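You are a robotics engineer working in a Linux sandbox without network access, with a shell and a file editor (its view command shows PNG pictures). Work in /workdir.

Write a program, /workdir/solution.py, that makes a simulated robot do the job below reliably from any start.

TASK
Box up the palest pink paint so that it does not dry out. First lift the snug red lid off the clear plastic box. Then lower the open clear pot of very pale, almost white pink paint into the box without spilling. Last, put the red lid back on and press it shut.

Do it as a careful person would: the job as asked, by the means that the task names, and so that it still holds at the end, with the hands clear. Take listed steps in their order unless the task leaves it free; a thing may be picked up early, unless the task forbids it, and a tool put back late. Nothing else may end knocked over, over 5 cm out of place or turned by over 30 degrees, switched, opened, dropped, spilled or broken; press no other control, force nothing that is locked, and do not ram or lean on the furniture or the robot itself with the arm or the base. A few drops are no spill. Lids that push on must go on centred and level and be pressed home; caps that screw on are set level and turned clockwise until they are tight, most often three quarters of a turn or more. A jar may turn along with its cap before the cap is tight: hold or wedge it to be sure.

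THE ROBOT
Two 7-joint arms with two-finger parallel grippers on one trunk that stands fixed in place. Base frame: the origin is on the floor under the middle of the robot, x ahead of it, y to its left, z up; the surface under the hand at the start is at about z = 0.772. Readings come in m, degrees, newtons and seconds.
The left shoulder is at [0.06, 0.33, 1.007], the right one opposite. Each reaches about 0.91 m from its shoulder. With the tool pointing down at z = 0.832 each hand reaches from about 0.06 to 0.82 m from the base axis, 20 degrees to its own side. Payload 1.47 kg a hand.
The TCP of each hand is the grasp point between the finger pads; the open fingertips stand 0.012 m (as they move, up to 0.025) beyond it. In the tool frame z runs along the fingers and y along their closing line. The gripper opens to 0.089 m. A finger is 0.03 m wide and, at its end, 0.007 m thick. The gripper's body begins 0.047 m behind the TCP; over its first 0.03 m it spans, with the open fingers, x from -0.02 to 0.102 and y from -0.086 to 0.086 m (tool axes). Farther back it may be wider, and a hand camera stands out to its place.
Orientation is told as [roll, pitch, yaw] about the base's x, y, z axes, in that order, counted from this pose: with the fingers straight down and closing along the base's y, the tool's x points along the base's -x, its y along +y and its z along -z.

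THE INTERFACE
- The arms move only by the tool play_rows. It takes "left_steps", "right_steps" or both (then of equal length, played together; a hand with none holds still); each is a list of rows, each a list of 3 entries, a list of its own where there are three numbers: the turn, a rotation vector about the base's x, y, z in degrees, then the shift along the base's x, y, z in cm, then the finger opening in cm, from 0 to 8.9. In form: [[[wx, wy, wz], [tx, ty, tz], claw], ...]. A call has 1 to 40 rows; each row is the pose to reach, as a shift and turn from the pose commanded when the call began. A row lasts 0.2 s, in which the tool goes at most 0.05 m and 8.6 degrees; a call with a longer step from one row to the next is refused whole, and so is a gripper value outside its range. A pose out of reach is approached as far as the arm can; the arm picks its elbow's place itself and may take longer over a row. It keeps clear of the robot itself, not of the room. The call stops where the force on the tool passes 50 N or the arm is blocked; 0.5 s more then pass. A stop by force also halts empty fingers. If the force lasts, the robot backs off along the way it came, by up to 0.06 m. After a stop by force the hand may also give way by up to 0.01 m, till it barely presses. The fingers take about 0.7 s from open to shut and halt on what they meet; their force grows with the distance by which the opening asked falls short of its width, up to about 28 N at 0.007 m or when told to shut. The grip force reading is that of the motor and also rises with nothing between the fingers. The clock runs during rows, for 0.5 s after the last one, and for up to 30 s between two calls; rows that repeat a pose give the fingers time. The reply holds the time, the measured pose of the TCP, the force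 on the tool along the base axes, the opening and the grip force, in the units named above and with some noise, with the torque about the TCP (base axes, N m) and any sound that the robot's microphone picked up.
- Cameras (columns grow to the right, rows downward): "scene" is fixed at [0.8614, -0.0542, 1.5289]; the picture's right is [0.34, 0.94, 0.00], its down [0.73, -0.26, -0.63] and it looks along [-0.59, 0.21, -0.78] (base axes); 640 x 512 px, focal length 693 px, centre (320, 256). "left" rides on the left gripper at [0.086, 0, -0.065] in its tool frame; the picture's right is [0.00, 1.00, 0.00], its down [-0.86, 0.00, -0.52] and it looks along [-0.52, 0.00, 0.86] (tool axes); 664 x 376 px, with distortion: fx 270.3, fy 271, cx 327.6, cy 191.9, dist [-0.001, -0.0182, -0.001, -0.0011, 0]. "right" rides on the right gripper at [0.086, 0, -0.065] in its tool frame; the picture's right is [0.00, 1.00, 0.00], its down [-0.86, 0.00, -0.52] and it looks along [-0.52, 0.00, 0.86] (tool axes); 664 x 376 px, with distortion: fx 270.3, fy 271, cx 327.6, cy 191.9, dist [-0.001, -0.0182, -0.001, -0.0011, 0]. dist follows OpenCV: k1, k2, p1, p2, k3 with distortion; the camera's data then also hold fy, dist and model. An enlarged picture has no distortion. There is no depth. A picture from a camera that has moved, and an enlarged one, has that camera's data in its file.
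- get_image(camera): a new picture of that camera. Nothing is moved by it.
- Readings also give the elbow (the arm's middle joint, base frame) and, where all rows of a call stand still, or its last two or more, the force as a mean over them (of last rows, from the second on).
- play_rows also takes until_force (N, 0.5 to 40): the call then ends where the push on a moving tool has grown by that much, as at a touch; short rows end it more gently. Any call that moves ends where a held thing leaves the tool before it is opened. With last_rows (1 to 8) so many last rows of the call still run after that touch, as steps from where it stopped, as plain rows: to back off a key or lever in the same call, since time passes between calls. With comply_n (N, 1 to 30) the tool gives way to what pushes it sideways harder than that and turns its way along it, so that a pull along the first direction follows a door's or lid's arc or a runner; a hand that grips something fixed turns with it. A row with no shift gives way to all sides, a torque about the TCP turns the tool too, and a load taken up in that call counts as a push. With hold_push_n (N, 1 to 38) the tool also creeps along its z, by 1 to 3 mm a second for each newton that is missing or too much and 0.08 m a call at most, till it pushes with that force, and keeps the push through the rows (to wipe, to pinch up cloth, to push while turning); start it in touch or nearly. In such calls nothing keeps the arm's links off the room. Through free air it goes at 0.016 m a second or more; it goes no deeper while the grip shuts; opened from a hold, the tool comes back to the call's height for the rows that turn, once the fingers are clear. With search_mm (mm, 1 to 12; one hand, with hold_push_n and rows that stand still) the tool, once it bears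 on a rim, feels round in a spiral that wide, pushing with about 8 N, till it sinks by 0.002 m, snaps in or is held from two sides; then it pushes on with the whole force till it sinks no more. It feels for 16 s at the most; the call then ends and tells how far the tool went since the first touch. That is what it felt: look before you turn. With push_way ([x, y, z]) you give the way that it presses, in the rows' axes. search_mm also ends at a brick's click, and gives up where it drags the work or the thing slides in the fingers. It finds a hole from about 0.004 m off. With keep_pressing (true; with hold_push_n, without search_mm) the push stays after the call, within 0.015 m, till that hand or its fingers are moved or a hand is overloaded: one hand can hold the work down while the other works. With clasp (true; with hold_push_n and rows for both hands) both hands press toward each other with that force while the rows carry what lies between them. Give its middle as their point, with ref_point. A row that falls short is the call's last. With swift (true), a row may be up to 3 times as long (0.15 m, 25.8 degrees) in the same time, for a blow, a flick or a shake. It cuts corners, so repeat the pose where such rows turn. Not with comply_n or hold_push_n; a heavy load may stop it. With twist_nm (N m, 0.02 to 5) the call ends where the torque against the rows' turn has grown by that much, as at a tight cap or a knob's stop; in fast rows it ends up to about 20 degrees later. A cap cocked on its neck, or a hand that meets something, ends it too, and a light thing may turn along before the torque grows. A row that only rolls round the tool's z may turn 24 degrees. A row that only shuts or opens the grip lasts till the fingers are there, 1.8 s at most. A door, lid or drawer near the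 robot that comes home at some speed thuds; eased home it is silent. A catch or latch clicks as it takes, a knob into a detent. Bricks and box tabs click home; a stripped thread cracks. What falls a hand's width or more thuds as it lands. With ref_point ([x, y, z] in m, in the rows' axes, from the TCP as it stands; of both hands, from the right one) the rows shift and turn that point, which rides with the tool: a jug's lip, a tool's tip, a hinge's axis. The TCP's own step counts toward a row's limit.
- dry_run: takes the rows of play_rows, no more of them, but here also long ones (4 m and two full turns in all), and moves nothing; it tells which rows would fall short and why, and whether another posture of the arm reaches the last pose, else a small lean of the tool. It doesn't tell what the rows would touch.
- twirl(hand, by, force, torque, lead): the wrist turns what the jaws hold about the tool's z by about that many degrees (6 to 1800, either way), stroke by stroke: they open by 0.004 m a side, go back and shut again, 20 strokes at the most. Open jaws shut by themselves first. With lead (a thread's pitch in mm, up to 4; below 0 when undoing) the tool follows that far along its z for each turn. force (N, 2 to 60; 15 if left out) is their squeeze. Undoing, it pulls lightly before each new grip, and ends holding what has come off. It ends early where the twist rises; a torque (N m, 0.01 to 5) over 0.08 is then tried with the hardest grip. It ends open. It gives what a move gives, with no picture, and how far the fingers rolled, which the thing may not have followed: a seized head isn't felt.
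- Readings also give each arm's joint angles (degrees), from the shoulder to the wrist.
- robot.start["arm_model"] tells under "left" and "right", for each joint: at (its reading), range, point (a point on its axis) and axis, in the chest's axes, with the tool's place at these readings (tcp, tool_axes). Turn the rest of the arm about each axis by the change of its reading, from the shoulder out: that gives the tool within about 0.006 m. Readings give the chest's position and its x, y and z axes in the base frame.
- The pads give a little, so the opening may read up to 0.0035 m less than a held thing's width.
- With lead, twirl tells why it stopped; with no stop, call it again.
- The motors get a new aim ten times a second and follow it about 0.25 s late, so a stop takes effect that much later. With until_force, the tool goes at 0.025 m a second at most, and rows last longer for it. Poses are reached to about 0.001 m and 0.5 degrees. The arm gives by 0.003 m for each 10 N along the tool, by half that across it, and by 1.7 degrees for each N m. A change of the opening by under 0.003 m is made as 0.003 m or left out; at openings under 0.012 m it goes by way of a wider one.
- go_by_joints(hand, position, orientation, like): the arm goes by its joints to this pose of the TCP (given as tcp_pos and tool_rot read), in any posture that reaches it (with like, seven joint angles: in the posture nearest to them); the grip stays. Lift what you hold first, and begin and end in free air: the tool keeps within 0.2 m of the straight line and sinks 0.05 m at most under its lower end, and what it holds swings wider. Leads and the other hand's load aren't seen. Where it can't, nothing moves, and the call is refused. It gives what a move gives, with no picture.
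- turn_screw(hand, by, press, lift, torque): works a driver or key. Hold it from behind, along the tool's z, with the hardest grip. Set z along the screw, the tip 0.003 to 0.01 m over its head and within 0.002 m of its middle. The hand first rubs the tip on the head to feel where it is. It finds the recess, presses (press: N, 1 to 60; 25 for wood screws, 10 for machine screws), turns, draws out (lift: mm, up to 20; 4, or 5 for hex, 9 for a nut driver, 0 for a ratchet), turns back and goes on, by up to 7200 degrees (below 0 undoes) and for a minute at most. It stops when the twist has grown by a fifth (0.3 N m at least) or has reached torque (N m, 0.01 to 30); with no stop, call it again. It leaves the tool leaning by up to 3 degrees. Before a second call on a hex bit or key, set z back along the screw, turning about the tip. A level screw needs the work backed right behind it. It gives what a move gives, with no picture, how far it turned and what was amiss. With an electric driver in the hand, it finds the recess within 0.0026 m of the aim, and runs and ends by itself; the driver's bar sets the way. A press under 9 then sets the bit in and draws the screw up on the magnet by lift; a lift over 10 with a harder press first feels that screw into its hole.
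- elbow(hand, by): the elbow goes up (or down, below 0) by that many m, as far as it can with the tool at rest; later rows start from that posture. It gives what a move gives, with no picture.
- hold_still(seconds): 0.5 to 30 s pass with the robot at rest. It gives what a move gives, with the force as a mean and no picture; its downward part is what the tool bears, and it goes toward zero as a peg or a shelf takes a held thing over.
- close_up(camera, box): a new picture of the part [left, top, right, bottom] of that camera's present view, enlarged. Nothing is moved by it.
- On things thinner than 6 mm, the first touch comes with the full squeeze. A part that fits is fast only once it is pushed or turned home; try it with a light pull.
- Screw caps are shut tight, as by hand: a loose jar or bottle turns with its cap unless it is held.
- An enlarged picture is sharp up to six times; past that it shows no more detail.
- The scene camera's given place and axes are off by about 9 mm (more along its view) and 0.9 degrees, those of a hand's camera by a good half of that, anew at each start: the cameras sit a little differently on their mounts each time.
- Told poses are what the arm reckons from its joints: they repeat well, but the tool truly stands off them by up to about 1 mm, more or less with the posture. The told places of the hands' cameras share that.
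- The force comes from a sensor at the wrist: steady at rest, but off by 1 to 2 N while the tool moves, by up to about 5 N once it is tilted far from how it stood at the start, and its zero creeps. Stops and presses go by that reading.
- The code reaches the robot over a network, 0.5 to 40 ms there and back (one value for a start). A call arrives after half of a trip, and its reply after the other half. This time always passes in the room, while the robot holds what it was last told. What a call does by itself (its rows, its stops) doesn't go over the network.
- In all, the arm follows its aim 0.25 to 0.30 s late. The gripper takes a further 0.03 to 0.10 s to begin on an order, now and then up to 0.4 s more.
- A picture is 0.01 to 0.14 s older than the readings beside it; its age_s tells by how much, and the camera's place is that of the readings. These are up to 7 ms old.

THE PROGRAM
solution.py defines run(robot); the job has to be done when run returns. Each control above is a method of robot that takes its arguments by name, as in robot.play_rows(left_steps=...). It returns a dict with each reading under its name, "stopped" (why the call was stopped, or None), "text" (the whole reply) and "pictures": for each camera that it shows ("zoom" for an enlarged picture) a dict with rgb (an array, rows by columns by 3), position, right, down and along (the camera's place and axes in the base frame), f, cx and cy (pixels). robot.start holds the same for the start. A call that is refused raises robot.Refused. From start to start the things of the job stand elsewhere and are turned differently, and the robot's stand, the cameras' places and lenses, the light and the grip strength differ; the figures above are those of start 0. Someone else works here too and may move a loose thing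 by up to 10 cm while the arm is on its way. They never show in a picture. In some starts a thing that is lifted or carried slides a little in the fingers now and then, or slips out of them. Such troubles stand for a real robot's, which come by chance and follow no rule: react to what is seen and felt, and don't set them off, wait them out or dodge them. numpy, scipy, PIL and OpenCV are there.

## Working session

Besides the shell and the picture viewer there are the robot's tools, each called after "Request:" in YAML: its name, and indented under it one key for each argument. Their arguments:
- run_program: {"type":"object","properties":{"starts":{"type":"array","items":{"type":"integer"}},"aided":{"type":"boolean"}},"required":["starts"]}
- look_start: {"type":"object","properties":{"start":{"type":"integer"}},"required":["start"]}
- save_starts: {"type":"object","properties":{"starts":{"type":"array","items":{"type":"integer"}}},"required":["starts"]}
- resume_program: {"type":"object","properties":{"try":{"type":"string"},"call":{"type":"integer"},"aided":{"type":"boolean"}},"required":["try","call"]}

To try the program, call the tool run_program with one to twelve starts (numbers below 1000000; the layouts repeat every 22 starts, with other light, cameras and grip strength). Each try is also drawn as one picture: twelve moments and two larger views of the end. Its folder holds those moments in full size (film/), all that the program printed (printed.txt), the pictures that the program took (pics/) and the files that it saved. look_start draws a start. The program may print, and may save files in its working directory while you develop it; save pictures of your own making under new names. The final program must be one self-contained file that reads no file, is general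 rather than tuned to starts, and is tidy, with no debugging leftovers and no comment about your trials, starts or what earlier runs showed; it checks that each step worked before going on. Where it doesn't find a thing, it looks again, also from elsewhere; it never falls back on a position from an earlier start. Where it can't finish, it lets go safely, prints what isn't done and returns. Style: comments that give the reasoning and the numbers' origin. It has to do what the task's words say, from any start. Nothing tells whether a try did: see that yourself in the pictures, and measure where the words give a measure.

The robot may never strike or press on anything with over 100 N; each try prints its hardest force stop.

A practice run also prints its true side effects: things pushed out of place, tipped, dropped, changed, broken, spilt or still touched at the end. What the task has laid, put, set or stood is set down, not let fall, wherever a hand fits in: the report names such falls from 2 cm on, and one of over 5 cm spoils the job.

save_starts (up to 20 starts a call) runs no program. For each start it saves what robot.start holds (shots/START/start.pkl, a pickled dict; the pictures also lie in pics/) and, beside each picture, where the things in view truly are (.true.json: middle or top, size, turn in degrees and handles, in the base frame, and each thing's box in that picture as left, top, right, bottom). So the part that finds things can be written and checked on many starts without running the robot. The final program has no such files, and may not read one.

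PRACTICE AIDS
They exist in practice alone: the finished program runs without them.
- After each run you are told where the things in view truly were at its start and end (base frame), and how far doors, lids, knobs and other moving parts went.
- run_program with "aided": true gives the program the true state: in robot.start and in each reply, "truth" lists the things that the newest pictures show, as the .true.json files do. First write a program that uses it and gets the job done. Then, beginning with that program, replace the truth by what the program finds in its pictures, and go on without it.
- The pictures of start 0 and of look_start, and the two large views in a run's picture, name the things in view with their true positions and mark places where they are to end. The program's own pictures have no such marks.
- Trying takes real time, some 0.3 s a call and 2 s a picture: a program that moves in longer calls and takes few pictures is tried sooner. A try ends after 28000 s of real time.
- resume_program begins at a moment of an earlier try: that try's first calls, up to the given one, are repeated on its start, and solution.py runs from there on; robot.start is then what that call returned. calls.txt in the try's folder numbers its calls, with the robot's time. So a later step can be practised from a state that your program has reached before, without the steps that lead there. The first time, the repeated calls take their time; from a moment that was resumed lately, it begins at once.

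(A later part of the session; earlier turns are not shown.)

View /tmp/m0.png

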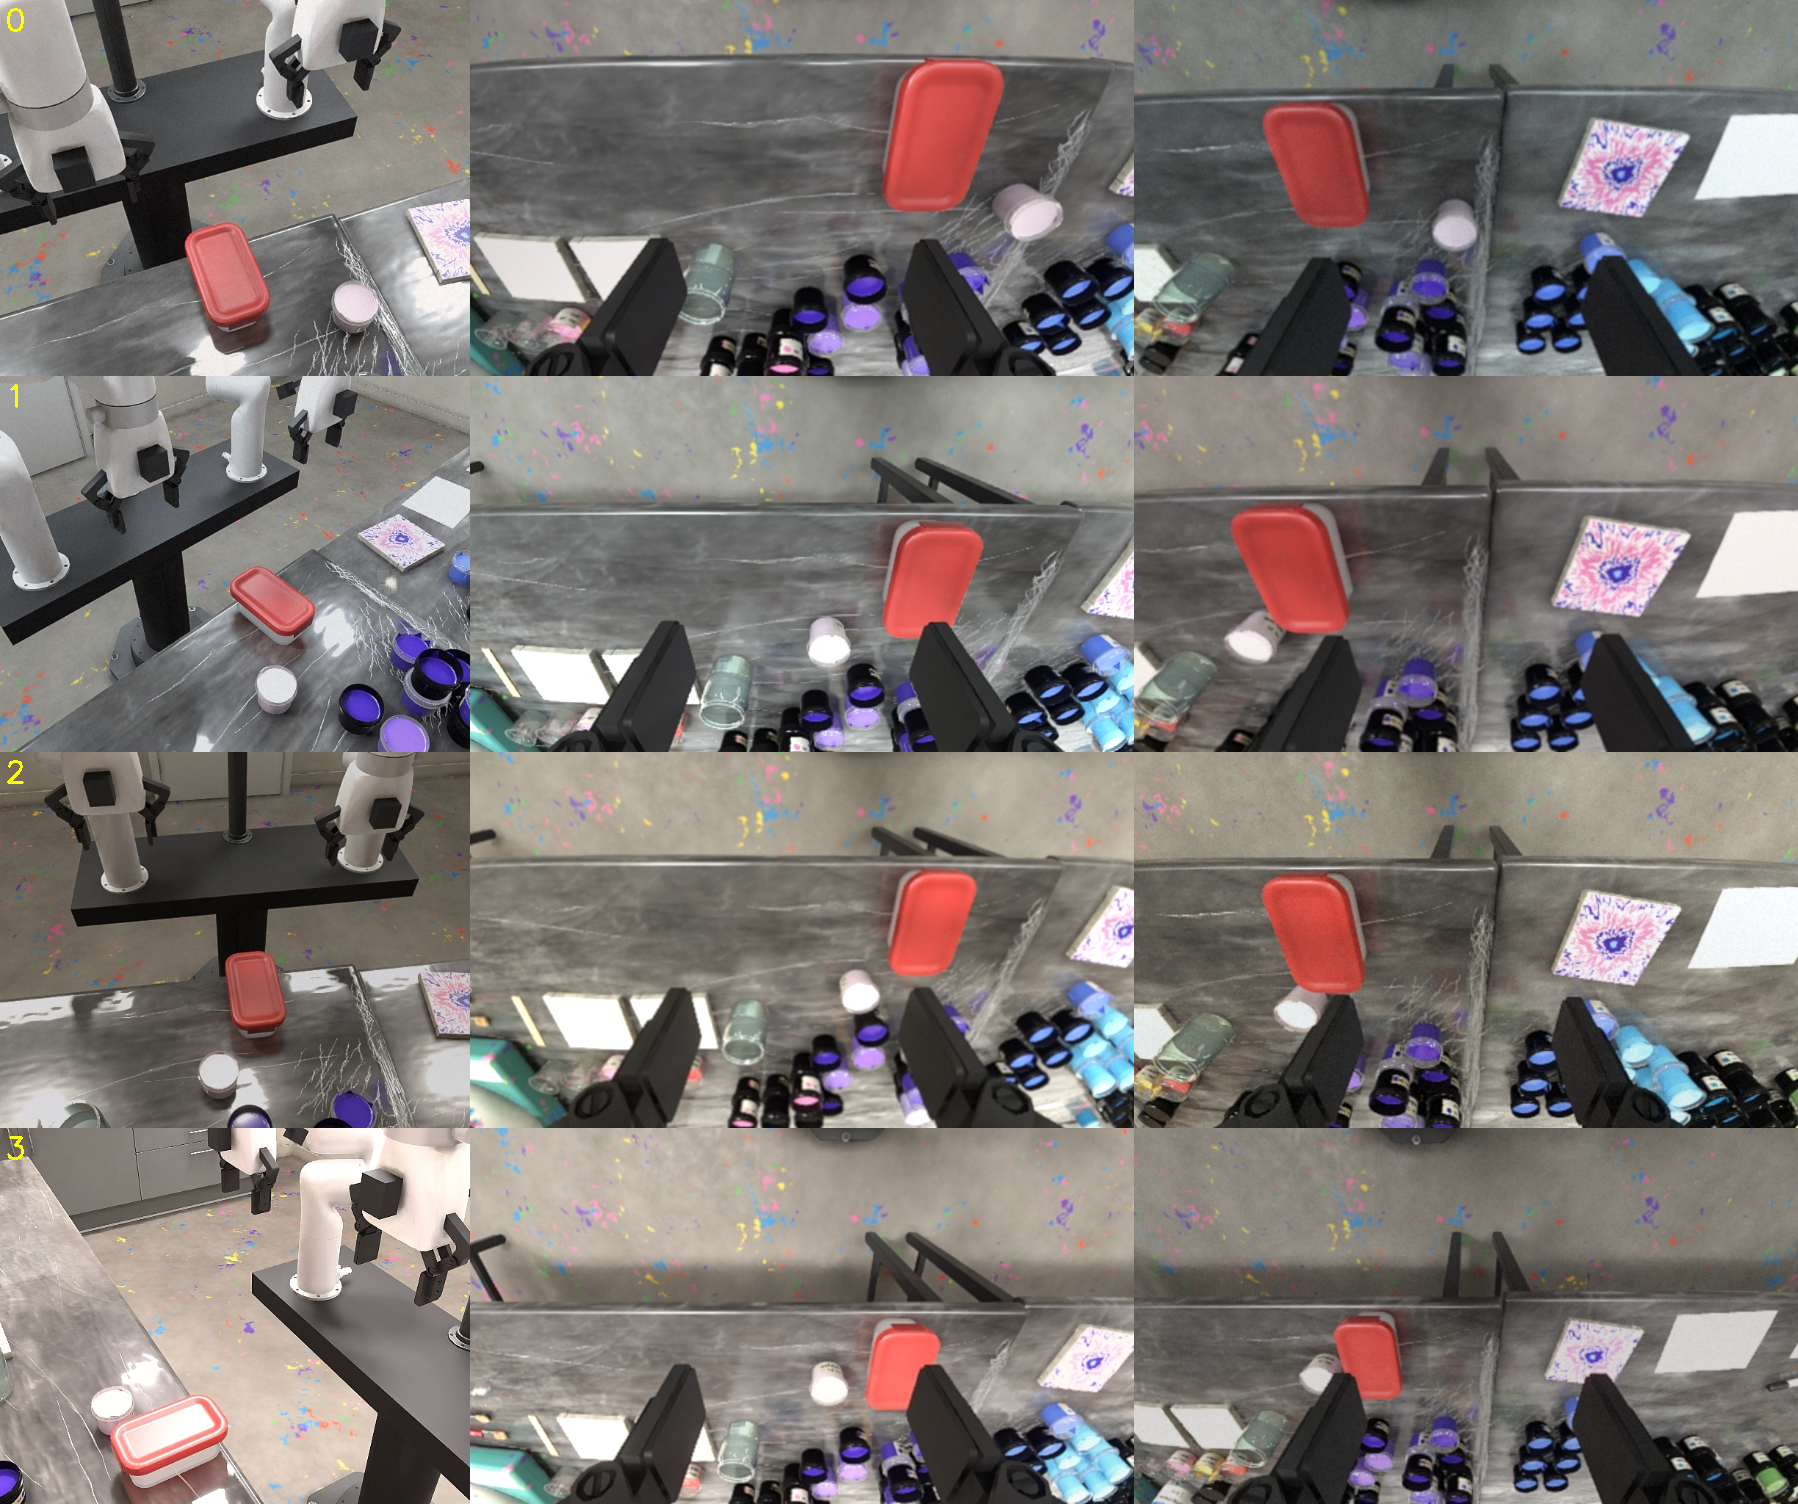

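```bash
cd /workdir; cat > crop.py <<'E'
import pickle,json,cv2,numpy as np
tiles=[]
for s in [3,4,6,7,14,20,28,29,31,36,38,39]:
    d=pickle.load(open(f'shots/{s}/start.pkl','rb'))
    t=[t for t in json.load(open(f'shots/{s}/pics/000_scene.true.json'))['things'] if t['name']=='lid'][0]
    b=t['box'];cx,cy=(b[0]+b[2])//2,(b[1]+b[3])//2
    im=cv2.copyMakeBorder(d['pictures']['scene']['rgb'],120,120,120,120,0)
    tiles.append(cv2.resize(im[cy+10:cy+230,cx+10:cx+230],(440,440),interpolation=cv2.INTER_CUBIC))
cv2.imwrite('/tmp/c.png',np.vstack([np.hstack(tiles[i:i+4]) for i in (0,4,8)])[:,:,::-1])
E
python3 crop.py
```

```text
(no output)
```

View /tmp/c.png

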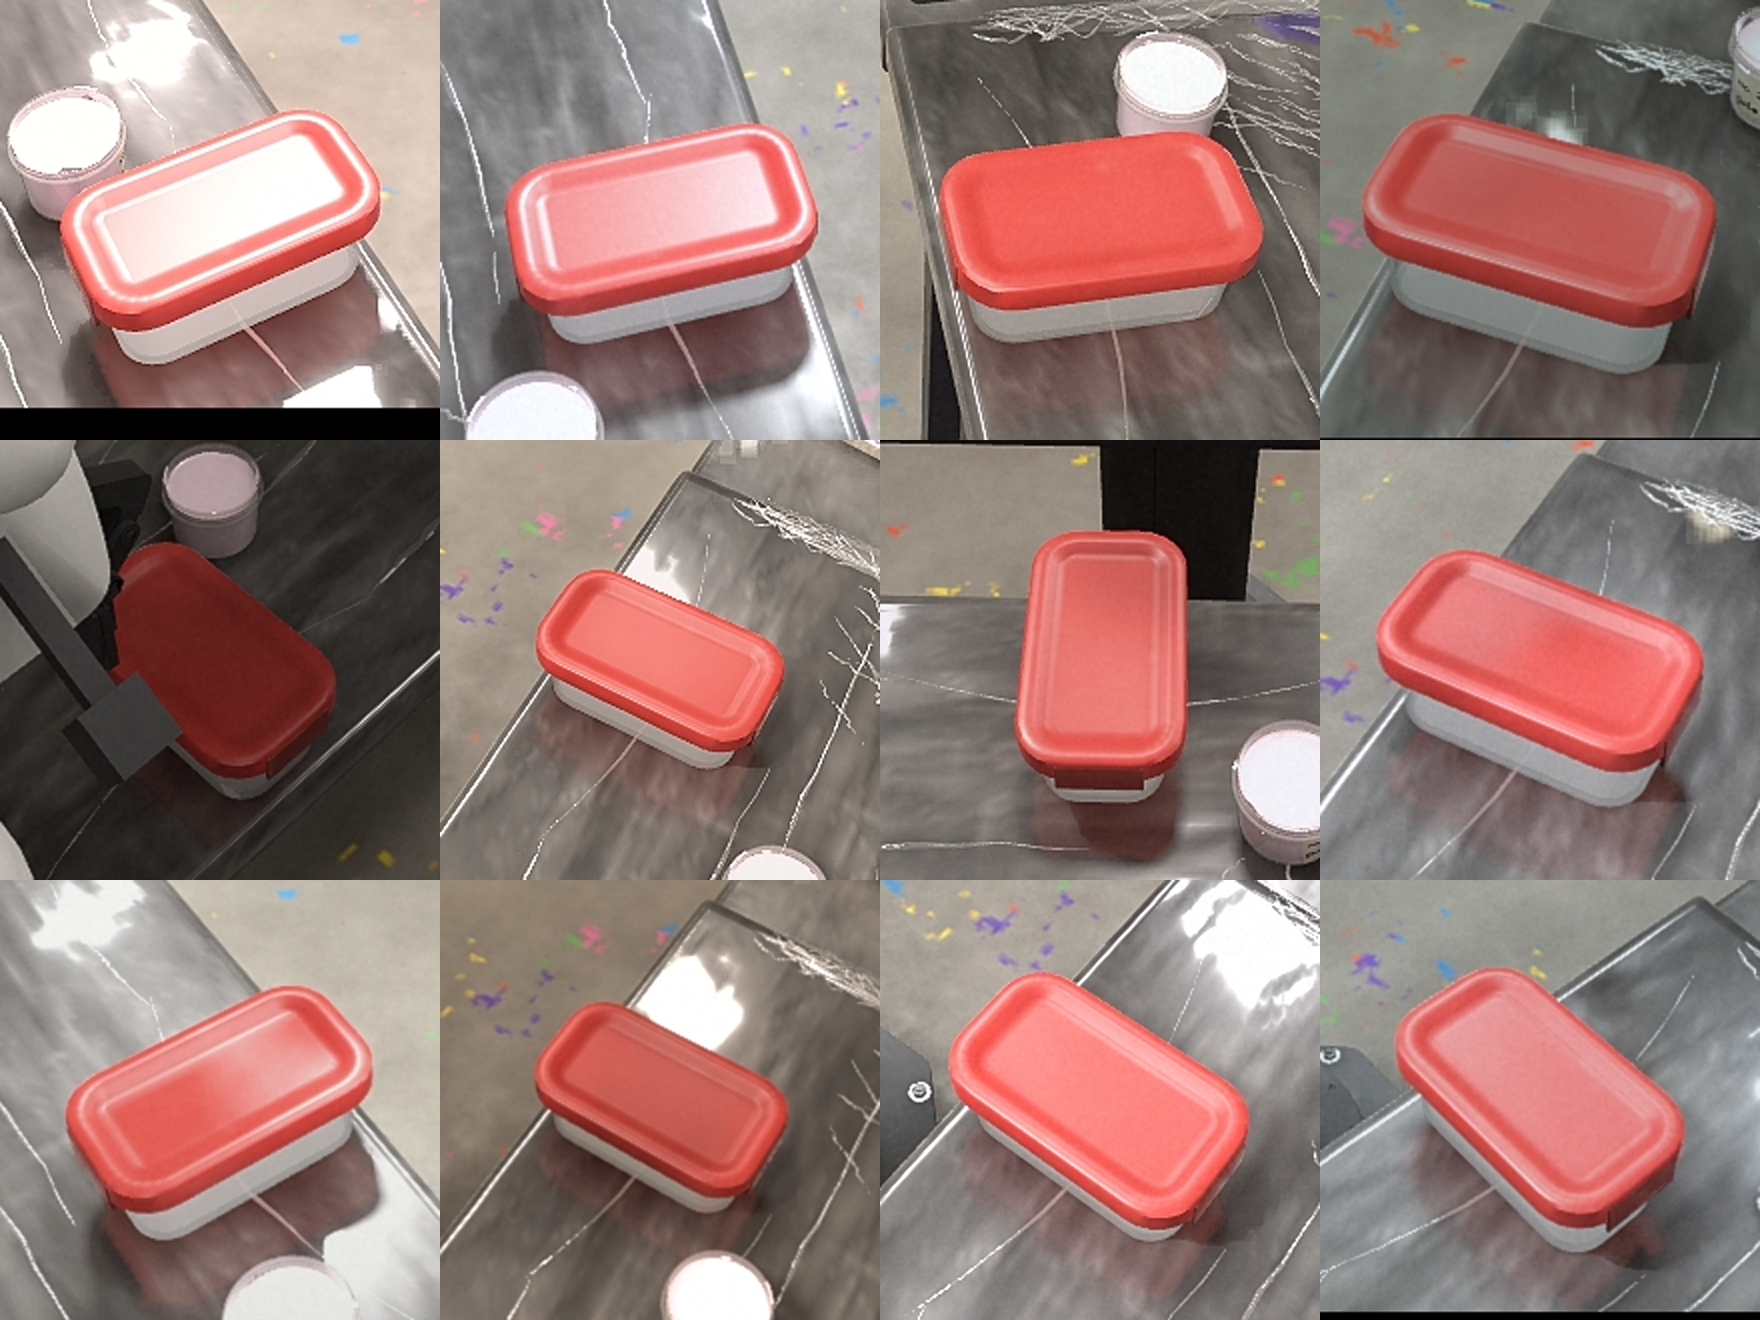

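```bash
mkdir -p /workdir/dev && cd /workdir && cat > dev/lib.py <<'E'
import numpy as np, cv2, time, pickle
from scipy.spatial.transform import Rotation as Rot
R0 = np.diag([-1., 1., -1.])
def rot(rpy): return Rot.from_euler('xyz', rpy, degrees=True).as_matrix() @ R0
def rpy(R): return Rot.from_matrix(R @ R0.T).as_euler('xyz', degrees=True)
def frame(z, x):
    z = np.array(z, float); z /= np.linalg.norm(z)
    x = np.array(x, float); x -= z * (x @ z); x /= np.linalg.norm(x)
    return np.column_stack([x, np.cross(z, x), z])
class Bot:
    def __init__(s, robot):
        s.r = robot; s.last = robot.start; s.truth = robot.start.get('truth')
        s.claw = {h: min(8.9, 100 * s.last[h + '_gripper_width']) for h in ('left', 'right')}
        s.cmd = {h: (s.pos(h), s.R(h)) for h in ('left', 'right')}
    def pos(s, h): return np.array(s.last[h + '_tcp_pos'])
    def R(s, h): return rot(s.last[h + '_tool_rot'])
    def F(s, h): return np.array(s.last[h + '_ft_force'])
    def note(s, rep):
        if 'left_tcp_pos' in rep: s.last = rep
        return rep
    def show(s, tag, h):
        l = s.last
        print(tag, h, 't', l['time_s'], l[h + '_tcp_pos'], l[h + '_tool_rot'], 'F', l[h + '_ft_force'], 'T', l[h + '_wrist_torque'], 'w', l[h + '_gripper_width'], l[h + '_grasp_force'], 'STOP' if l['stopped'] else '', l['stopped'] or '', [x for x in l['text'].split('\n') if 'sound' in x.lower() or 'heard' in x.lower()])
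    def sync(s, h): s.cmd[h] = (s.pos(h), s.R(h))
    def move(s, h, p=None, R=None, claw=None, step=0.04, dstep=8., hold=0, tag='', **kw):
        p0, Ra = s.cmd[h]
        p = p0 if p is None else np.array(p, float); R = Ra if R is None else R
        if claw is not None: s.claw[h] = claw
        w = Rot.from_matrix(R @ Ra.T).as_rotvec(degrees=True); d = p - p0
        n = max(1, int(np.ceil(max(np.linalg.norm(d) / step, np.linalg.norm(w) / dstep))))
        fr = [(i + 1) / n for i in range(n)] + [1.] * hold
        done = 0.
        for k in range(0, len(fr), 40):
            rows = [[list(w * (f - done)), list(100 * d * (f - done)), s.claw[h]] for f in fr[k:k + 40]]
            rep = s.note(s.r.play_rows(**{h + '_steps': rows}, **kw))
            done = fr[k:k + 40][-1]
            if rep['stopped']: break
        if rep['stopped']: s.sync(h)
        else: s.cmd[h] = (p, R)
        s.show(tag or 'move', h)
        return rep
    def by(s, h, d, **kw): return s.move(h, s.cmd[h][0] + np.array(d), **kw)
    def joints(s, h, p, R, **kw):
        rep = s.note(s.r.go_by_joints(hand=h, position=list(map(float, p)), orientation=list(map(float, rpy(R))), **kw))
        s.sync(h); s.show('joints', h); print('   q', rep[h + '_joint angles'], 'elbow', rep[h + '_elbow']); return rep
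    def pic(s, c): return s.r.get_image(camera=c)['pictures'][c]
    def zoom(s, c, box): return s.r.close_up(camera=c, box=[int(v) for v in box])['pictures']['zoom']
    def zoom_at(s, c, P, half):
        p = s.pic(c); u = project(p, np.array([P]))[0]
        H, W = p['rgb'].shape[:2]
        hw = half; hh = half * H / W
        u[0] = np.clip(u[0], hw, W - hw); u[1] = np.clip(u[1], hh, H - hh)
        return s.zoom(c, [u[0] - hw, u[1] - hh, u[0] + hw, u[1] + hh])
def project(p, P):
    d = np.atleast_2d(P) - p['position']
    z = d @ p['along']; x = d @ p['right'] / z; y = d @ p['down'] / z
    if 'dist' in p:
        k1, k2, p1, p2, k3 = p['dist']; r2 = x * x + y * y; g = 1 + r2 * (k1 + r2 * (k2 + r2 * k3))
        x, y = x * g + 2 * p1 * x * y + p2 * (r2 + 2 * x * x), y * g + p1 * (r2 + 2 * y * y) + 2 * p2 * x * y
    return np.stack([p['cx'] + p['f'] * x, p['cy'] + p.get('fy', p['f']) * y], -1)
def thing(tr, name):
    if isinstance(tr, dict) and 'things' in tr: tr = tr['things']
    return [t for t in tr if t['name'] == name][0]
E
cat > dev/e1.py <<'E'
def run(robot):
    b = Bot(robot)
    print(type(b.truth), str(b.truth)[:600])
    print([a for a in dir(robot) if not a.startswith('_')])
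    c = np.array([0.58, 0.0, 0.84])
    rep = b.move('left', [0.40, 0.33, 1.1])
    print(rep['text']); print(rep.keys(), rep['pictures'].keys())
    b.zoom_at('scene', c, 110)
    b.move('right', c + [0.0, 0, 0.08])
    b.pic('right')
    # horizontal view at near end
    b.move('right', [0.45, -0.05, 0.98])
    b.move('right', [0.44, 0.0, 0.86], rot([0, -60, 0]))
    b.pic('right')
    z = b.zoom_at('right', c + [-0.08, 0, -0.02], 150)
    print({k: (v if k != 'rgb' else v.shape) for k, v in z.items()})
    b.move('right', [0.42, 0.0, 0.87], rot([0, -90, 0]))
    b.pic('right')
    b.zoom_at('right', c + [-0.08, 0, -0.02], 150)
    b.move('right', [0.45, -0.05, 0.98], rot([0, 0, 0]))
    b.move('right', [0.58, -0.12, 0.95], rot([0, 0, 90]))
    b.move('right', [0.58, -0.12, 0.86], rot([55, 0, 0]) @ R0.T @ rot([0, 0, 90]))
    b.pic('right')
    b.zoom_at('right', c + [0, -0.04, -0.02], 170)
    b.pic('scene')
E
cat > mk.sh <<'E'
#!/bin/bash
cat /workdir/dev/lib.py /workdir/dev/$1.py > /workdir/solution.py
E
chmod +x mk.sh; ./mk.sh e1
```

```text
(no output)
```

Request:
run_program:
  starts: [4]
  aided: true

```text
start 4: the program ran to its end; ended at 19 s after 21 calls; force stops 0; side effects: none; picture: runs/003_start4/film.png
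truly, at the start (base frame, m): odds box middle [0.58, 0.0, 0.802], turned 0.0 degrees; pot of pale pink paint middle [0.67, 0.111, 0.799], turned 0.0 degrees; lid middle [0.58, 0.0, 0.831], turned 0.0 degrees; finished canvas middle [0.62, 0.43, 0.756], turned -99.0 degrees
truly, at the end (base frame, m): odds box middle [0.58, 0.0, 0.802], turned 0.0 degrees; pot of pale pink paint middle [0.67, 0.111, 0.799], turned 0.0 degrees; lid middle [0.58, 0.0, 0.831], turned 0.0 degrees; pot of violet paint middle [0.827, -0.045, 0.799], turned -143.0 degrees; rinse jar middle [0.81, -0.295, 0.822], turned -90.0 degrees; pot of violet paint middle [0.821, 0.119, 0.799], turned -139.0 degrees; pot of violet paint middle [0.881, 0.062, 0.855], turned -121.0 degrees; pot lid middle [0.881, 0.061, 0.822], turned -125.0 degrees; pot of purple paint middle [0.903, -0.042, 0.799], turned -141.0 degrees; pot of violet paint middle [0.908, -0.133, 0.799], turned 28.0 degrees; pot of violet paint middle [0.881, 0.061, 0.799], turned -125.0 degrees; finished canvas middle [0.62, 0.43, 0.756], turned -99.0 degrees; pot of pink paint middle [0.97, -0.177, 0.855], turned -134.0 degrees; pot lid middle [0.97, -0.177, 0.822], turned 28.0 degrees
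0.765]}]
['Refused', 'start']
move left t 1.2 [0.3996, 0.3306, 1.1007] [-0.1, -0.2, 0.0] F [0.1, -0.2, 0.4] T [0.04, 0.01, -0.01] w 0.0888 0.1   []
time_s: 1.2
left_tcp_pos: [0.3996, 0.3306, 1.1007]
left_tool_rot: [-0.1, -0.2, 0.0]
left_ft_force: [0.1, -0.2, 0.4]
left_wrist_torque: [0.04, 0.01, -0.01]
left_gripper_width: 0.0888
left_grasp_force: 0.1
left_joint angles: [75.4, -49.3, -45.5, 117.7, -33.2, 99.4, -144.5]
left_elbow: [0.0459, 0.5311, 1.2262]
right_tcp_pos: [0.3731, -0.1185, 1.1082]
right_tool_rot: [0.0, 0.0, 0.0]
right_ft_force: [0.1, -0.2, -0.4]
right_wrist_torque: [0.03, 0.01, 0.01]
right_gripper_width: 0.0888
right_grasp_force: 0.1
right_joint angles: [54.4, -19.8, -16.3, 112.7, -5.5, 86.4, -140.6]
right_elbow: [0.0421, -0.3809, 1.2999]
left joints allow a turn about the tool's z of: [70.0, -360.0]
chest position: [0.0, -0.0001, 1.0069]
chest axes: [[1.0, 0.0, 0.0], [0.0, 1.0, 0.0001], [0.0, -0.0001, 1.0]]
dict_keys(['stopped', 'text', 'time_s', 'left_tcp_pos', 'left_tool_rot', 'left_ft_force', 'left_wrist_torque', 'left_gripper_width', 'left_grasp_force', 'left_joint angles', 'left_elbow', 'right_tcp_pos', 'right_tool_rot', 'right_ft_force', 'right_wrist_torque', 'right_gripper_width', 'right_grasp_force', 'right_joint angles', 'right_elbow', "left joints allow a turn about the tool's z of", 'chest position', 'chest axes', 'truth', 'pictures']) dict_keys([])
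move right t 3.4 [0.5805, 0.0007, 0.9204] [0.0, 0.1, 0.0] F [0.2, 0.6, 0.2] T [-0.07, 0.0, 0.0] w 0.0888 0.1   []
move right t 5.6 [0.4509, -0.0499, 0.98] [0.0, 0.0, 0.0] F [0.1, 0.2, -0.2] T [-0.02, 0.02, 0.01] w 0.0888 0.1   []
move right t 8.7 [0.4399, -0.0003, 0.8597] [0.0, -60.0, 0.0] F [0.0, 0.0, -0.3] T [0.02, -0.05, -0.01] w 0.0888 0.0   []
{'position': array([ 0.3407, -0.0013,  0.8178]), 'right': array([ 4.0e-04,  1.0e+00, -1.5e-03]), 'down': array([-0.0204,  0.0015,  0.9998]), 'along': array([ 9.998e-01, -4.000e-04,  2.040e-02]), 'f': 596.0, 'cx': 328.1, 'cy': 192.1, 'age_s': 0.029, 'rgb': (377, 664, 3)}
move right t 10.1 [0.4201, 0.0001, 0.8708] [148.4, -90.0, -148.3] F [0.0, 0.4, -0.6] T [0.02, -0.11, -0.05] w 0.0888 0.1   []
move right t 13.1 [0.45, -0.05, 0.9796] [-0.1, 0.2, -0.1] F [0.2, 0.1, -0.5] T [0.0, 0.03, 0.01] w 0.0888 0.1   []
move right t 18.3 [0.5435, -0.0994, 0.9592] [-0.1, -0.1, 64.6] F [0.0, -0.2, 0.0] T [0.04, -0.02, 0.0] w 0.0888 0.1   []
move right t 19.2 [0.5431, -0.1003, 0.9409] [4.6, -9.3, 64.1] F [0.1, 0.0, -0.5] T [0.01, 0.01, 0.01] w 0.0888 0.0   []
```

```bash
cd /workdir; ls -R runs/003_start4 | head -70; cat runs/003_start4/calls.txt; head -c 1500 runs/003_start4/printed.txt
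```

```text
runs/003_start4:
calls.txt
film
film.png
pics
printed.txt
solution.py

runs/003_start4/film:
00_0s.png
01_0s.png
02_1s.png
03_1s.png
04_9s.png
05_9s.png
06_18s.png
07_18s.png
08_19s.png
09_19s.png
10_19s.png
11_19s.png

runs/003_start4/pics:
000_left.json
000_left.png
000_right.json
000_right.png
000_scene.json
000_scene.png
002_scene.json
002_scene.png
003_zoom.json
003_zoom.png
005_right.json
005_right.png
009_right.json
009_right.png
010_right.json
010_right.png
011_zoom.json
011_zoom.png
013_right.json
013_right.png
014_right.json
014_right.png
015_zoom.json
015_zoom.png
020_right.json
020_right.png
021_right.json
021_right.png
022_zoom.json
022_zoom.png
023_scene.json
023_scene.png
1 1.2 s play_rows
2 1.2 s get_image
3 1.2 s close_up
4 3.4 s play_rows
5 3.4 s get_image
6 5.6 s play_rows
7 8.7 s play_rows
8 8.7 s get_image
9 8.7 s get_image
10 8.7 s close_up
11 10.1 s play_rows
12 10.1 s get_image
13 10.1 s get_image
14 10.1 s close_up
15 13.1 s play_rows
16 18.3 s play_rows
17 19.2 s play_rows
18 19.2 s get_image
19 19.2 s get_image
20 19.3 s close_up
21 19.3 s get_image
<class 'list'> [{'name': 'odds box', 'centre': [0.58, 0.0, 0.802], 'size': [0.162, 0.09, 0.061], 'yaw': 0.0, 'tilt': 0, 'foot_top_z': [0.772, 0.833]}, {'name': 'pot of pale pink paint', 'centre': [0.67, 0.111, 0.799], 'size': [0.068, 0.068, 0.054], 'yaw': 0.0, 'tilt': 0, 'foot_top_z': [0.772, 0.826]}, {'name': 'lid', 'centre': [0.58, 0.0, 0.831], 'size': [0.17, 0.098, 0.017], 'yaw': 0.0, 'tilt': 0, 'foot_top_z': [0.823, 0.84]}, {'name': 'finished canvas', 'centre': [0.62, 0.43, 0.756], 'size': [0.15, 0.15, 0.017], 'yaw': -99.0, 'tilt': 0, 'foot_top_z': [0.748, 0.765]}]
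['Refused', 'start']
move left t 1.2 [0.3996, 0.3306, 1.1007] [-0.1, -0.2, 0.0] F [0.1, -0.2, 0.4] T [0.04, 0.01, -0.01] w 0.0888 0.1   []
time_s: 1.2
left_tcp_pos: [0.3996, 0.3306, 1.1007]
left_tool_rot: [-0.1, -0.2, 0.0]
left_ft_force: [0.1, -0.2, 0.4]
left_wrist_torque: [0.04, 0.01, -0.01]
left_gripper_width: 0.0888
left_grasp_force: 0.1
left_joint angles: [75.4, -49.3, -45.5, 117.7, -33.2, 99.4, -144.5]
left_elbow: [0.0459, 0.5311, 1.2262]
right_tcp_pos: [0.3731, -0.1185, 1.1082]
right_tool_rot: [0.0, 0.0, 0.0]
right_ft_force: [0.1, -0.2, -0.4]
right_wrist_torque: [0.03, 0.01, 0.01]
right_gripper_width: 0.0888
right_grasp_force: 0.1
right_joint angles: [54.4, -19.8, -16.3, 112.7, -5.5, 86.4, -140.6]
right_elbow: [0.0421, -0.3809, 1.2999]
left joints allow a turn about the tool's z of: [70.0, -360.0]
chest position: [0.0, -0.0001, 1.0069]
chest axes: [[1.0, 0.0, 0.0], [0.0, 1.0, 0.0001], [0.0, -0.0001, 1.0]]
```

View /workdir/runs/003_start4/film.png

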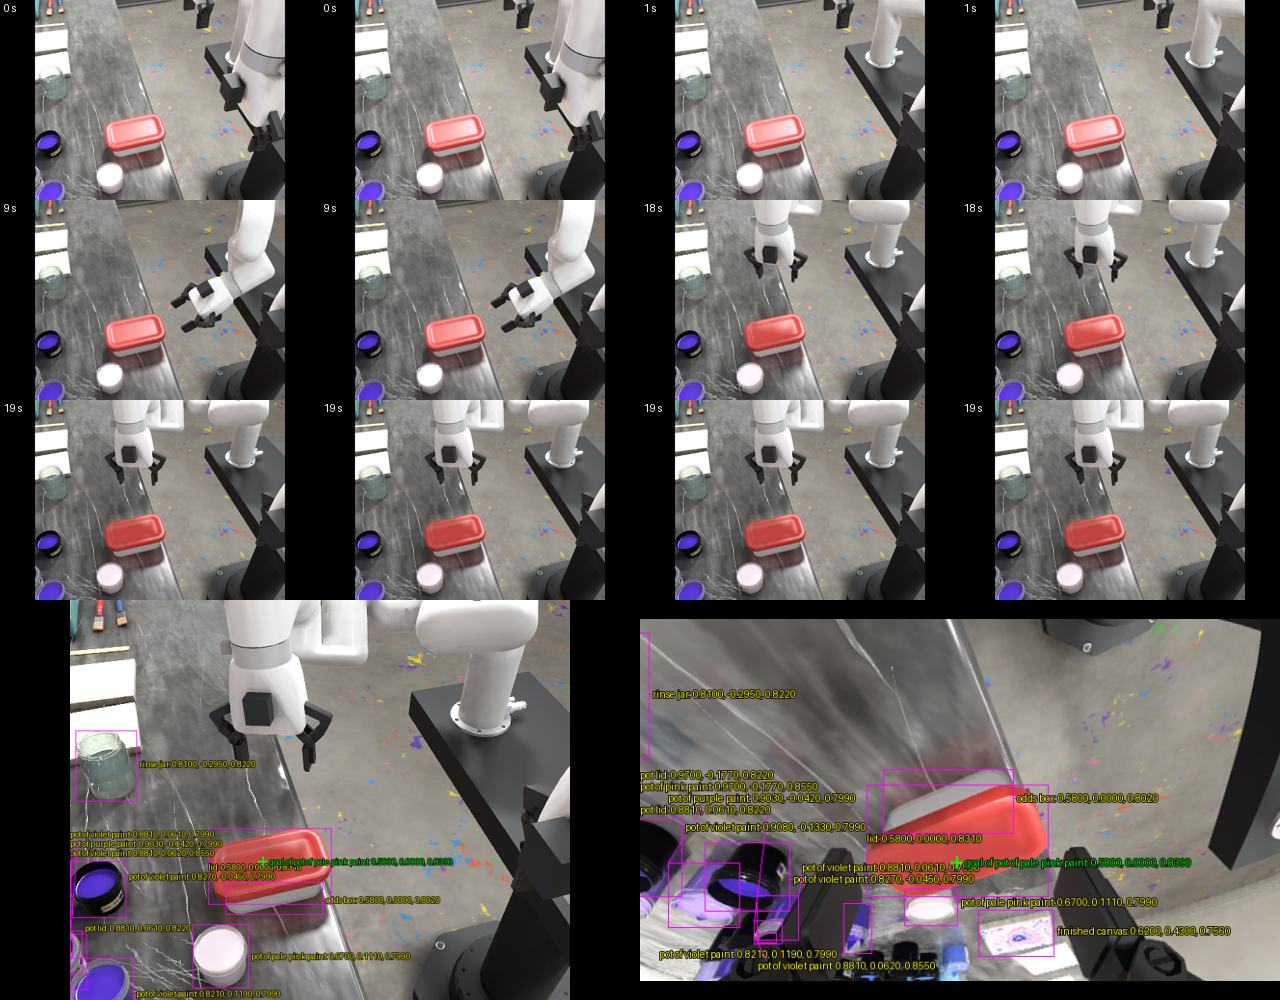

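```bash
cd /workdir; cat > tile.py <<'E'
import sys,cv2,numpy as np
# tile.py out ncols files...
out,n=sys.argv[1],int(sys.argv[2]); ims=[cv2.imread(f) for f in sys.argv[3:]]
H=max(i.shape[0] for i in ims);W=max(i.shape[1] for i in ims)
T=[]
for f,i in zip(sys.argv[3:],ims):
    t=np.zeros((H,W,3),np.uint8);t[:i.shape[0],:i.shape[1]]=i;cv2.putText(t,f.split('/')[-1],(4,14),0,.5,(0,255,255),1);T.append(t)
while len(T)%n:T.append(np.zeros((H,W,3),np.uint8))
cv2.imwrite(out,np.vstack([np.hstack(T[k:k+n]) for k in range(0,len(T),n)]))
E
cd runs/003_start4/pics; python3 /workdir/tile.py /tmp/t.png 2 003_zoom.png 005_right.png 009_right.png 011_zoom.png 015_zoom.png 022_zoom.png
```

```text
(no output)
```

View /tmp/t.png

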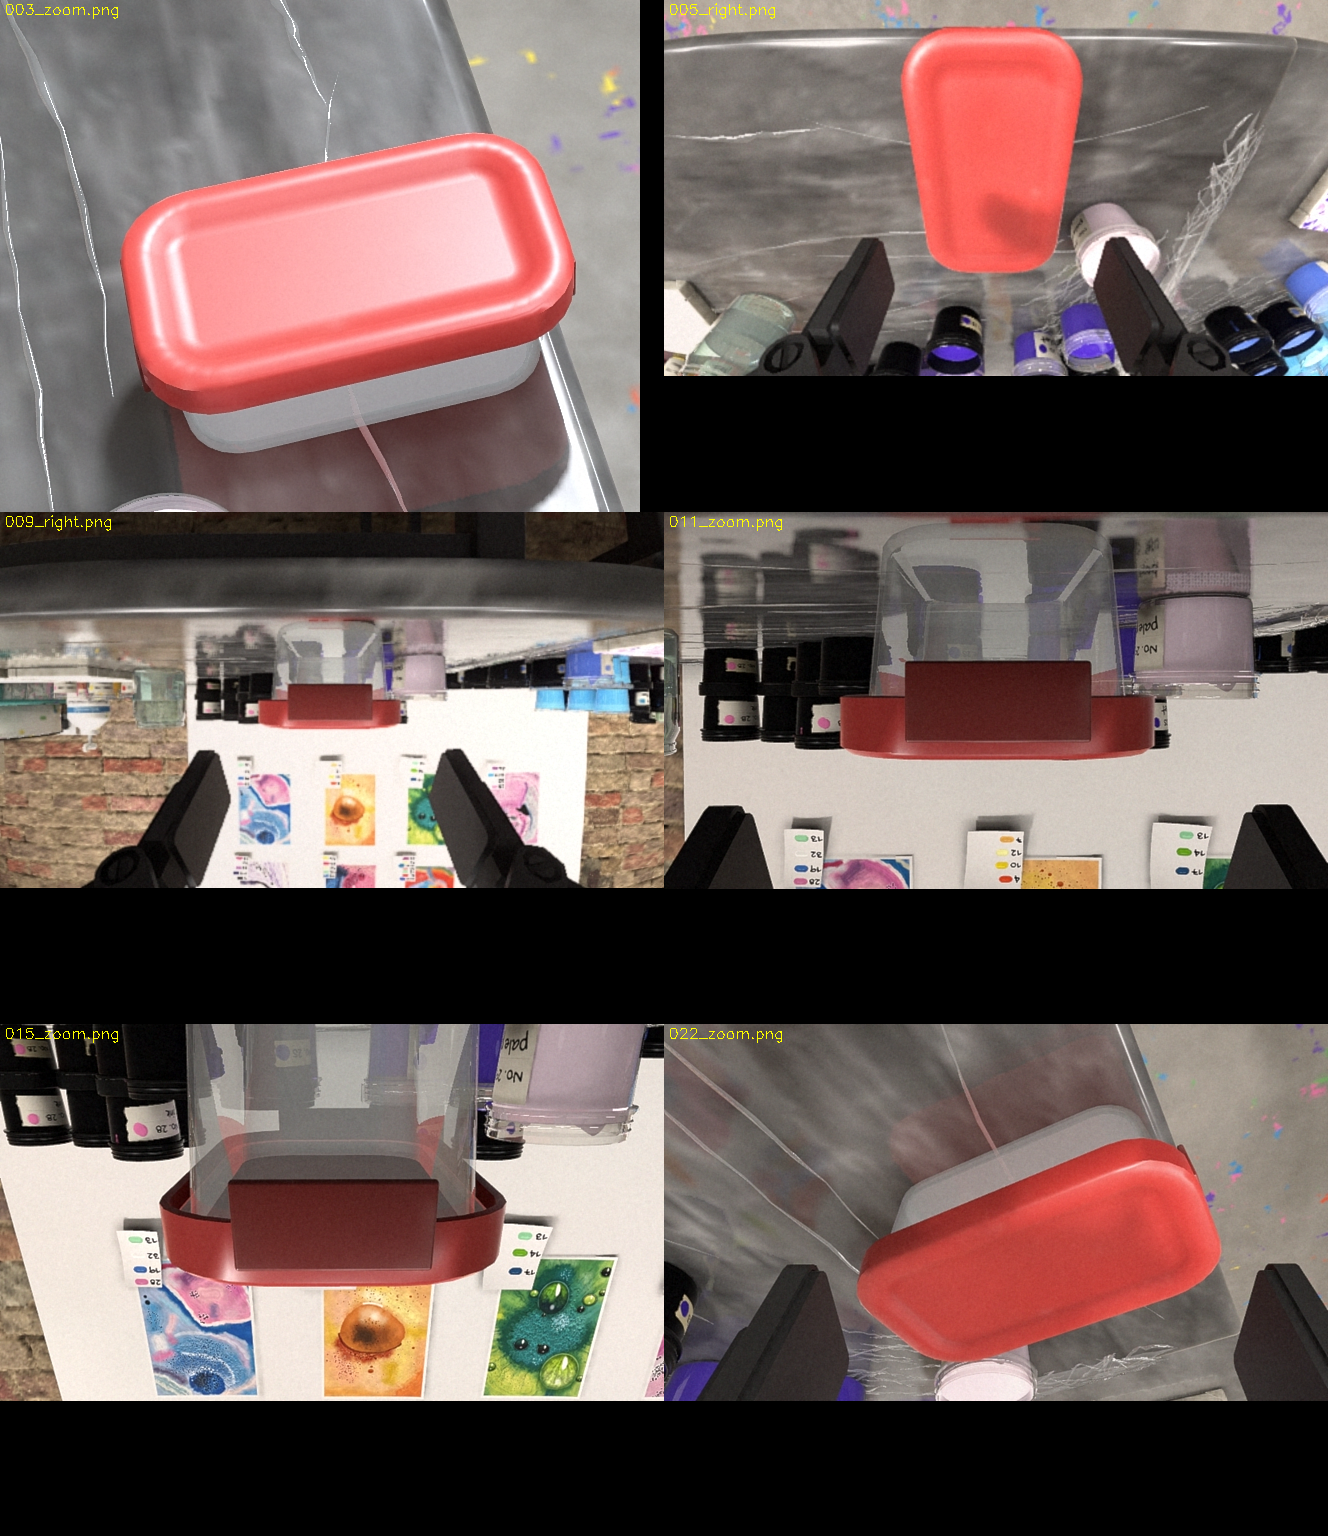

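```bash
cd /workdir; cat > dev/e2.py <<'E'
def run(robot):
    b = Bot(robot)
    c = np.array([0.58, 0.0, 0.0])
    b.move('left', [0.40, 0.33, 1.1])
    h = 'right'
    def touch(x, y, z0, z1, tag):
        b.move(h, [x, y, z0], tag='.')
        b.move(h, [x, y, z1], step=0.002, until_force=2.5, tag='TOUCH ' + tag)
        b.move(h, [x, y, z0], tag='.')
    b.move(h, [0.58, -0.15, 0.9], claw=8.9)
    touch(0.58, -0.15, 0.805, 0.77, 'table open')
    b.move(h, claw=4.0, hold=4)
    touch(0.58, -0.15, 0.81, 0.77, 'table 4')
    b.move(h, claw=2.0, hold=4)
    touch(0.58, -0.15, 0.81, 0.77, 'table 2')
    b.move(h, claw=0, hold=4)
    touch(0.58, -0.15, 0.81, 0.77, 'table shut')
    b.move(h, [0.58, -0.15, 0.88])
    for y in (0, -0.015, -0.022, -0.027, -0.032, -0.04, -0.048, -0.053):
        touch(0.58, y, 0.875, 0.84, 'lid y %.3f' % y)
    b.move(h, [0.58, -0.075, 0.875])
    b.move(h, [0.58, -0.075, 0.85])
    b.move(h, [0.58, -0.04, 0.85], step=0.002, until_force=2.5, tag='SIDE')
    b.move(h, [0.58, -0.075, 0.85])
    b.move(h, [0.58, -0.075, 0.9])
    print(b.pic('scene').keys())
E
./mk.sh e2
```

```text
(no output)
```

Request:
run_program:
  starts: [4]
  aided: true

```text
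start 4: the program ran to its end; ended at 68 s after 48 calls; force stops 0; side effects: none; picture: runs/004_start4/film.png
truly, at the start (base frame, m): odds box middle [0.58, 0.0, 0.802], turned 0.0 degrees; pot of pale pink paint middle [0.67, 0.111, 0.799], turned 0.0 degrees; lid middle [0.58, 0.0, 0.831], turned 0.0 degrees; finished canvas middle [0.62, 0.43, 0.756], turned -99.0 degrees
truly, at the end (base frame, m): odds box middle [0.582, 0.022, 0.802], turned 0.0 degrees; pot of pale pink paint middle [0.67, 0.111, 0.799], turned 0.0 degrees; lid middle [0.582, 0.022, 0.831], turned 0.0 degrees; pot of violet paint middle [0.827, -0.045, 0.799], turned -143.0 degrees; pot of violet paint middle [0.821, 0.119, 0.799], turned -139.0 degrees; rinse jar middle [0.81, -0.295, 0.822], turned -90.0 degrees; pot of violet paint middle [0.881, 0.062, 0.855], turned -121.0 degrees; pot lid middle [0.881, 0.061, 0.822], turned -125.0 degrees; pot of purple paint middle [0.903, -0.042, 0.799], turned -141.0 degrees; pot of violet paint middle [0.881, 0.061, 0.799], turned -125.0 degrees; pot of violet paint middle [0.898, 0.136, 0.799], turned -137.0 degrees; pot of violet paint middle [0.962, 0.069, 0.855], turned -122.0 degrees; pot lid middle [0.962, 0.069, 0.822], turned -112.0 degrees; pot of purple paint middle [0.985, -0.101, 0.799], turned -140.0 degrees; finished canvas middle [0.62, 0.43, 0.756], turned -99.0 degrees; pot of violet paint middle [0.962, 0.069, 0.799], turned -112.0 degrees
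 stopped in row 9 (right hand): the force on the tool changed by as much as was asked; the commanded pose now lies on the row's line, as far along as the tool got []
. right t 47.6 [0.5793, -0.0319, 0.8745] [0.0, 0.0, 0.0] F [0.0, 0.3, -0.3] T [-0.04, -0.01, 0.0] w 0.0 19.8   []
. right t 48.4 [0.5789, -0.0395, 0.875] [0.0, 0.0, 0.0] F [0.4, -0.4, -0.4] T [0.06, 0.06, 0.01] w 0.0 20.6   []
TOUCH lid y -0.040 right t 50.4 [0.5799, -0.0405, 0.8642] [0.0, 0.0, 0.0] F [0.3, 0.0, 0.5] T [0.01, 0.0, 0.01] w 0.0 20.9 STOP stopped in row 8 (right hand): the force on the tool changed by as much as was asked; the commanded pose now lies on the row's line, as far along as the tool got []
. right t 51.2 [0.5789, -0.0398, 0.8746] [0.0, 0.0, 0.0] F [0.4, 0.1, 0.0] T [-0.01, 0.05, 0.02] w 0.0 20.1   []
. right t 52.0 [0.5794, -0.0471, 0.8747] [0.0, 0.0, 0.0] F [0.1, 0.1, -0.4] T [-0.02, 0.02, 0.02] w 0.0 19.7   []
TOUCH lid y -0.048 right t 54.0 [0.5791, -0.0476, 0.8641] [0.0, 0.0, 0.0] F [0.6, -0.1, 0.4] T [0.02, 0.07, 0.02] w 0.0 19.3 STOP stopped in row 8 (right hand): the force on the tool changed by as much as was asked; the commanded pose now lies on the row's line, as far along as the tool got []
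. right t 54.8 [0.5802, -0.0478, 0.8743] [0.0, 0.0, 0.0] F [0.6, -0.1, -0.4] T [0.02, 0.09, 0.0] w 0.0 19.6   []
. right t 55.5 [0.58, -0.0531, 0.8747] [0.0, 0.0, 0.0] F [0.2, 0.2, 0.1] T [-0.02, 0.03, 0.02] w 0.0 20.5   []
TOUCH lid y -0.053 right t 57.8 [0.5807, -0.0527, 0.8638] [0.0, 0.0, 0.0] F [0.2, -0.3, 0.0] T [0.0, 0.01, 0.0] w 0.0 19.9 STOP stopped in row 9 (right hand): the force on the tool changed by as much as was asked; the commanded pose now lies on the row's line, as far along as the tool got []
. right t 58.6 [0.5793, -0.0525, 0.8749] [0.0, 0.0, 0.0] F [0.3, 0.1, -0.6] T [0.0, 0.04, 0.0] w 0.0 20.0   []
move right t 59.5 [0.5796, -0.0752, 0.8751] [0.0, 0.0, 0.0] F [0.4, 0.1, 0.0] T [-0.01, 0.04, 0.0] w 0.0 20.3   []
move right t 60.3 [0.5803, -0.0754, 0.8502] [0.0, 0.0, 0.0] F [0.2, 0.3, 0.0] T [-0.04, 0.02, 0.01] w 0.0 19.9   []
SIDE right t 64.4 [0.5796, -0.0396, 0.8502] [0.0, 0.0, 0.0] F [0.6, -0.4, 0.1] T [0.05, 0.07, 0.01] w 0.0 20.1   []
move right t 66.0 [0.5796, -0.0739, 0.8498] [0.0, 0.0, 0.0] F [0.2, -0.1, -0.1] T [0.01, 0.02, 0.01] w 0.0 19.5   []
move right t 67.8 [0.5802, -0.0748, 0.8994] [0.0, 0.0, 0.0] F [0.0, -0.3, 0.0] T [0.05, -0.01, 0.01] w 0.0 19.7   []
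dict_keys(['position', 'right', 'down', 'along', 'f', 'cx', 'cy', 'age_s', 'rgb'])
```

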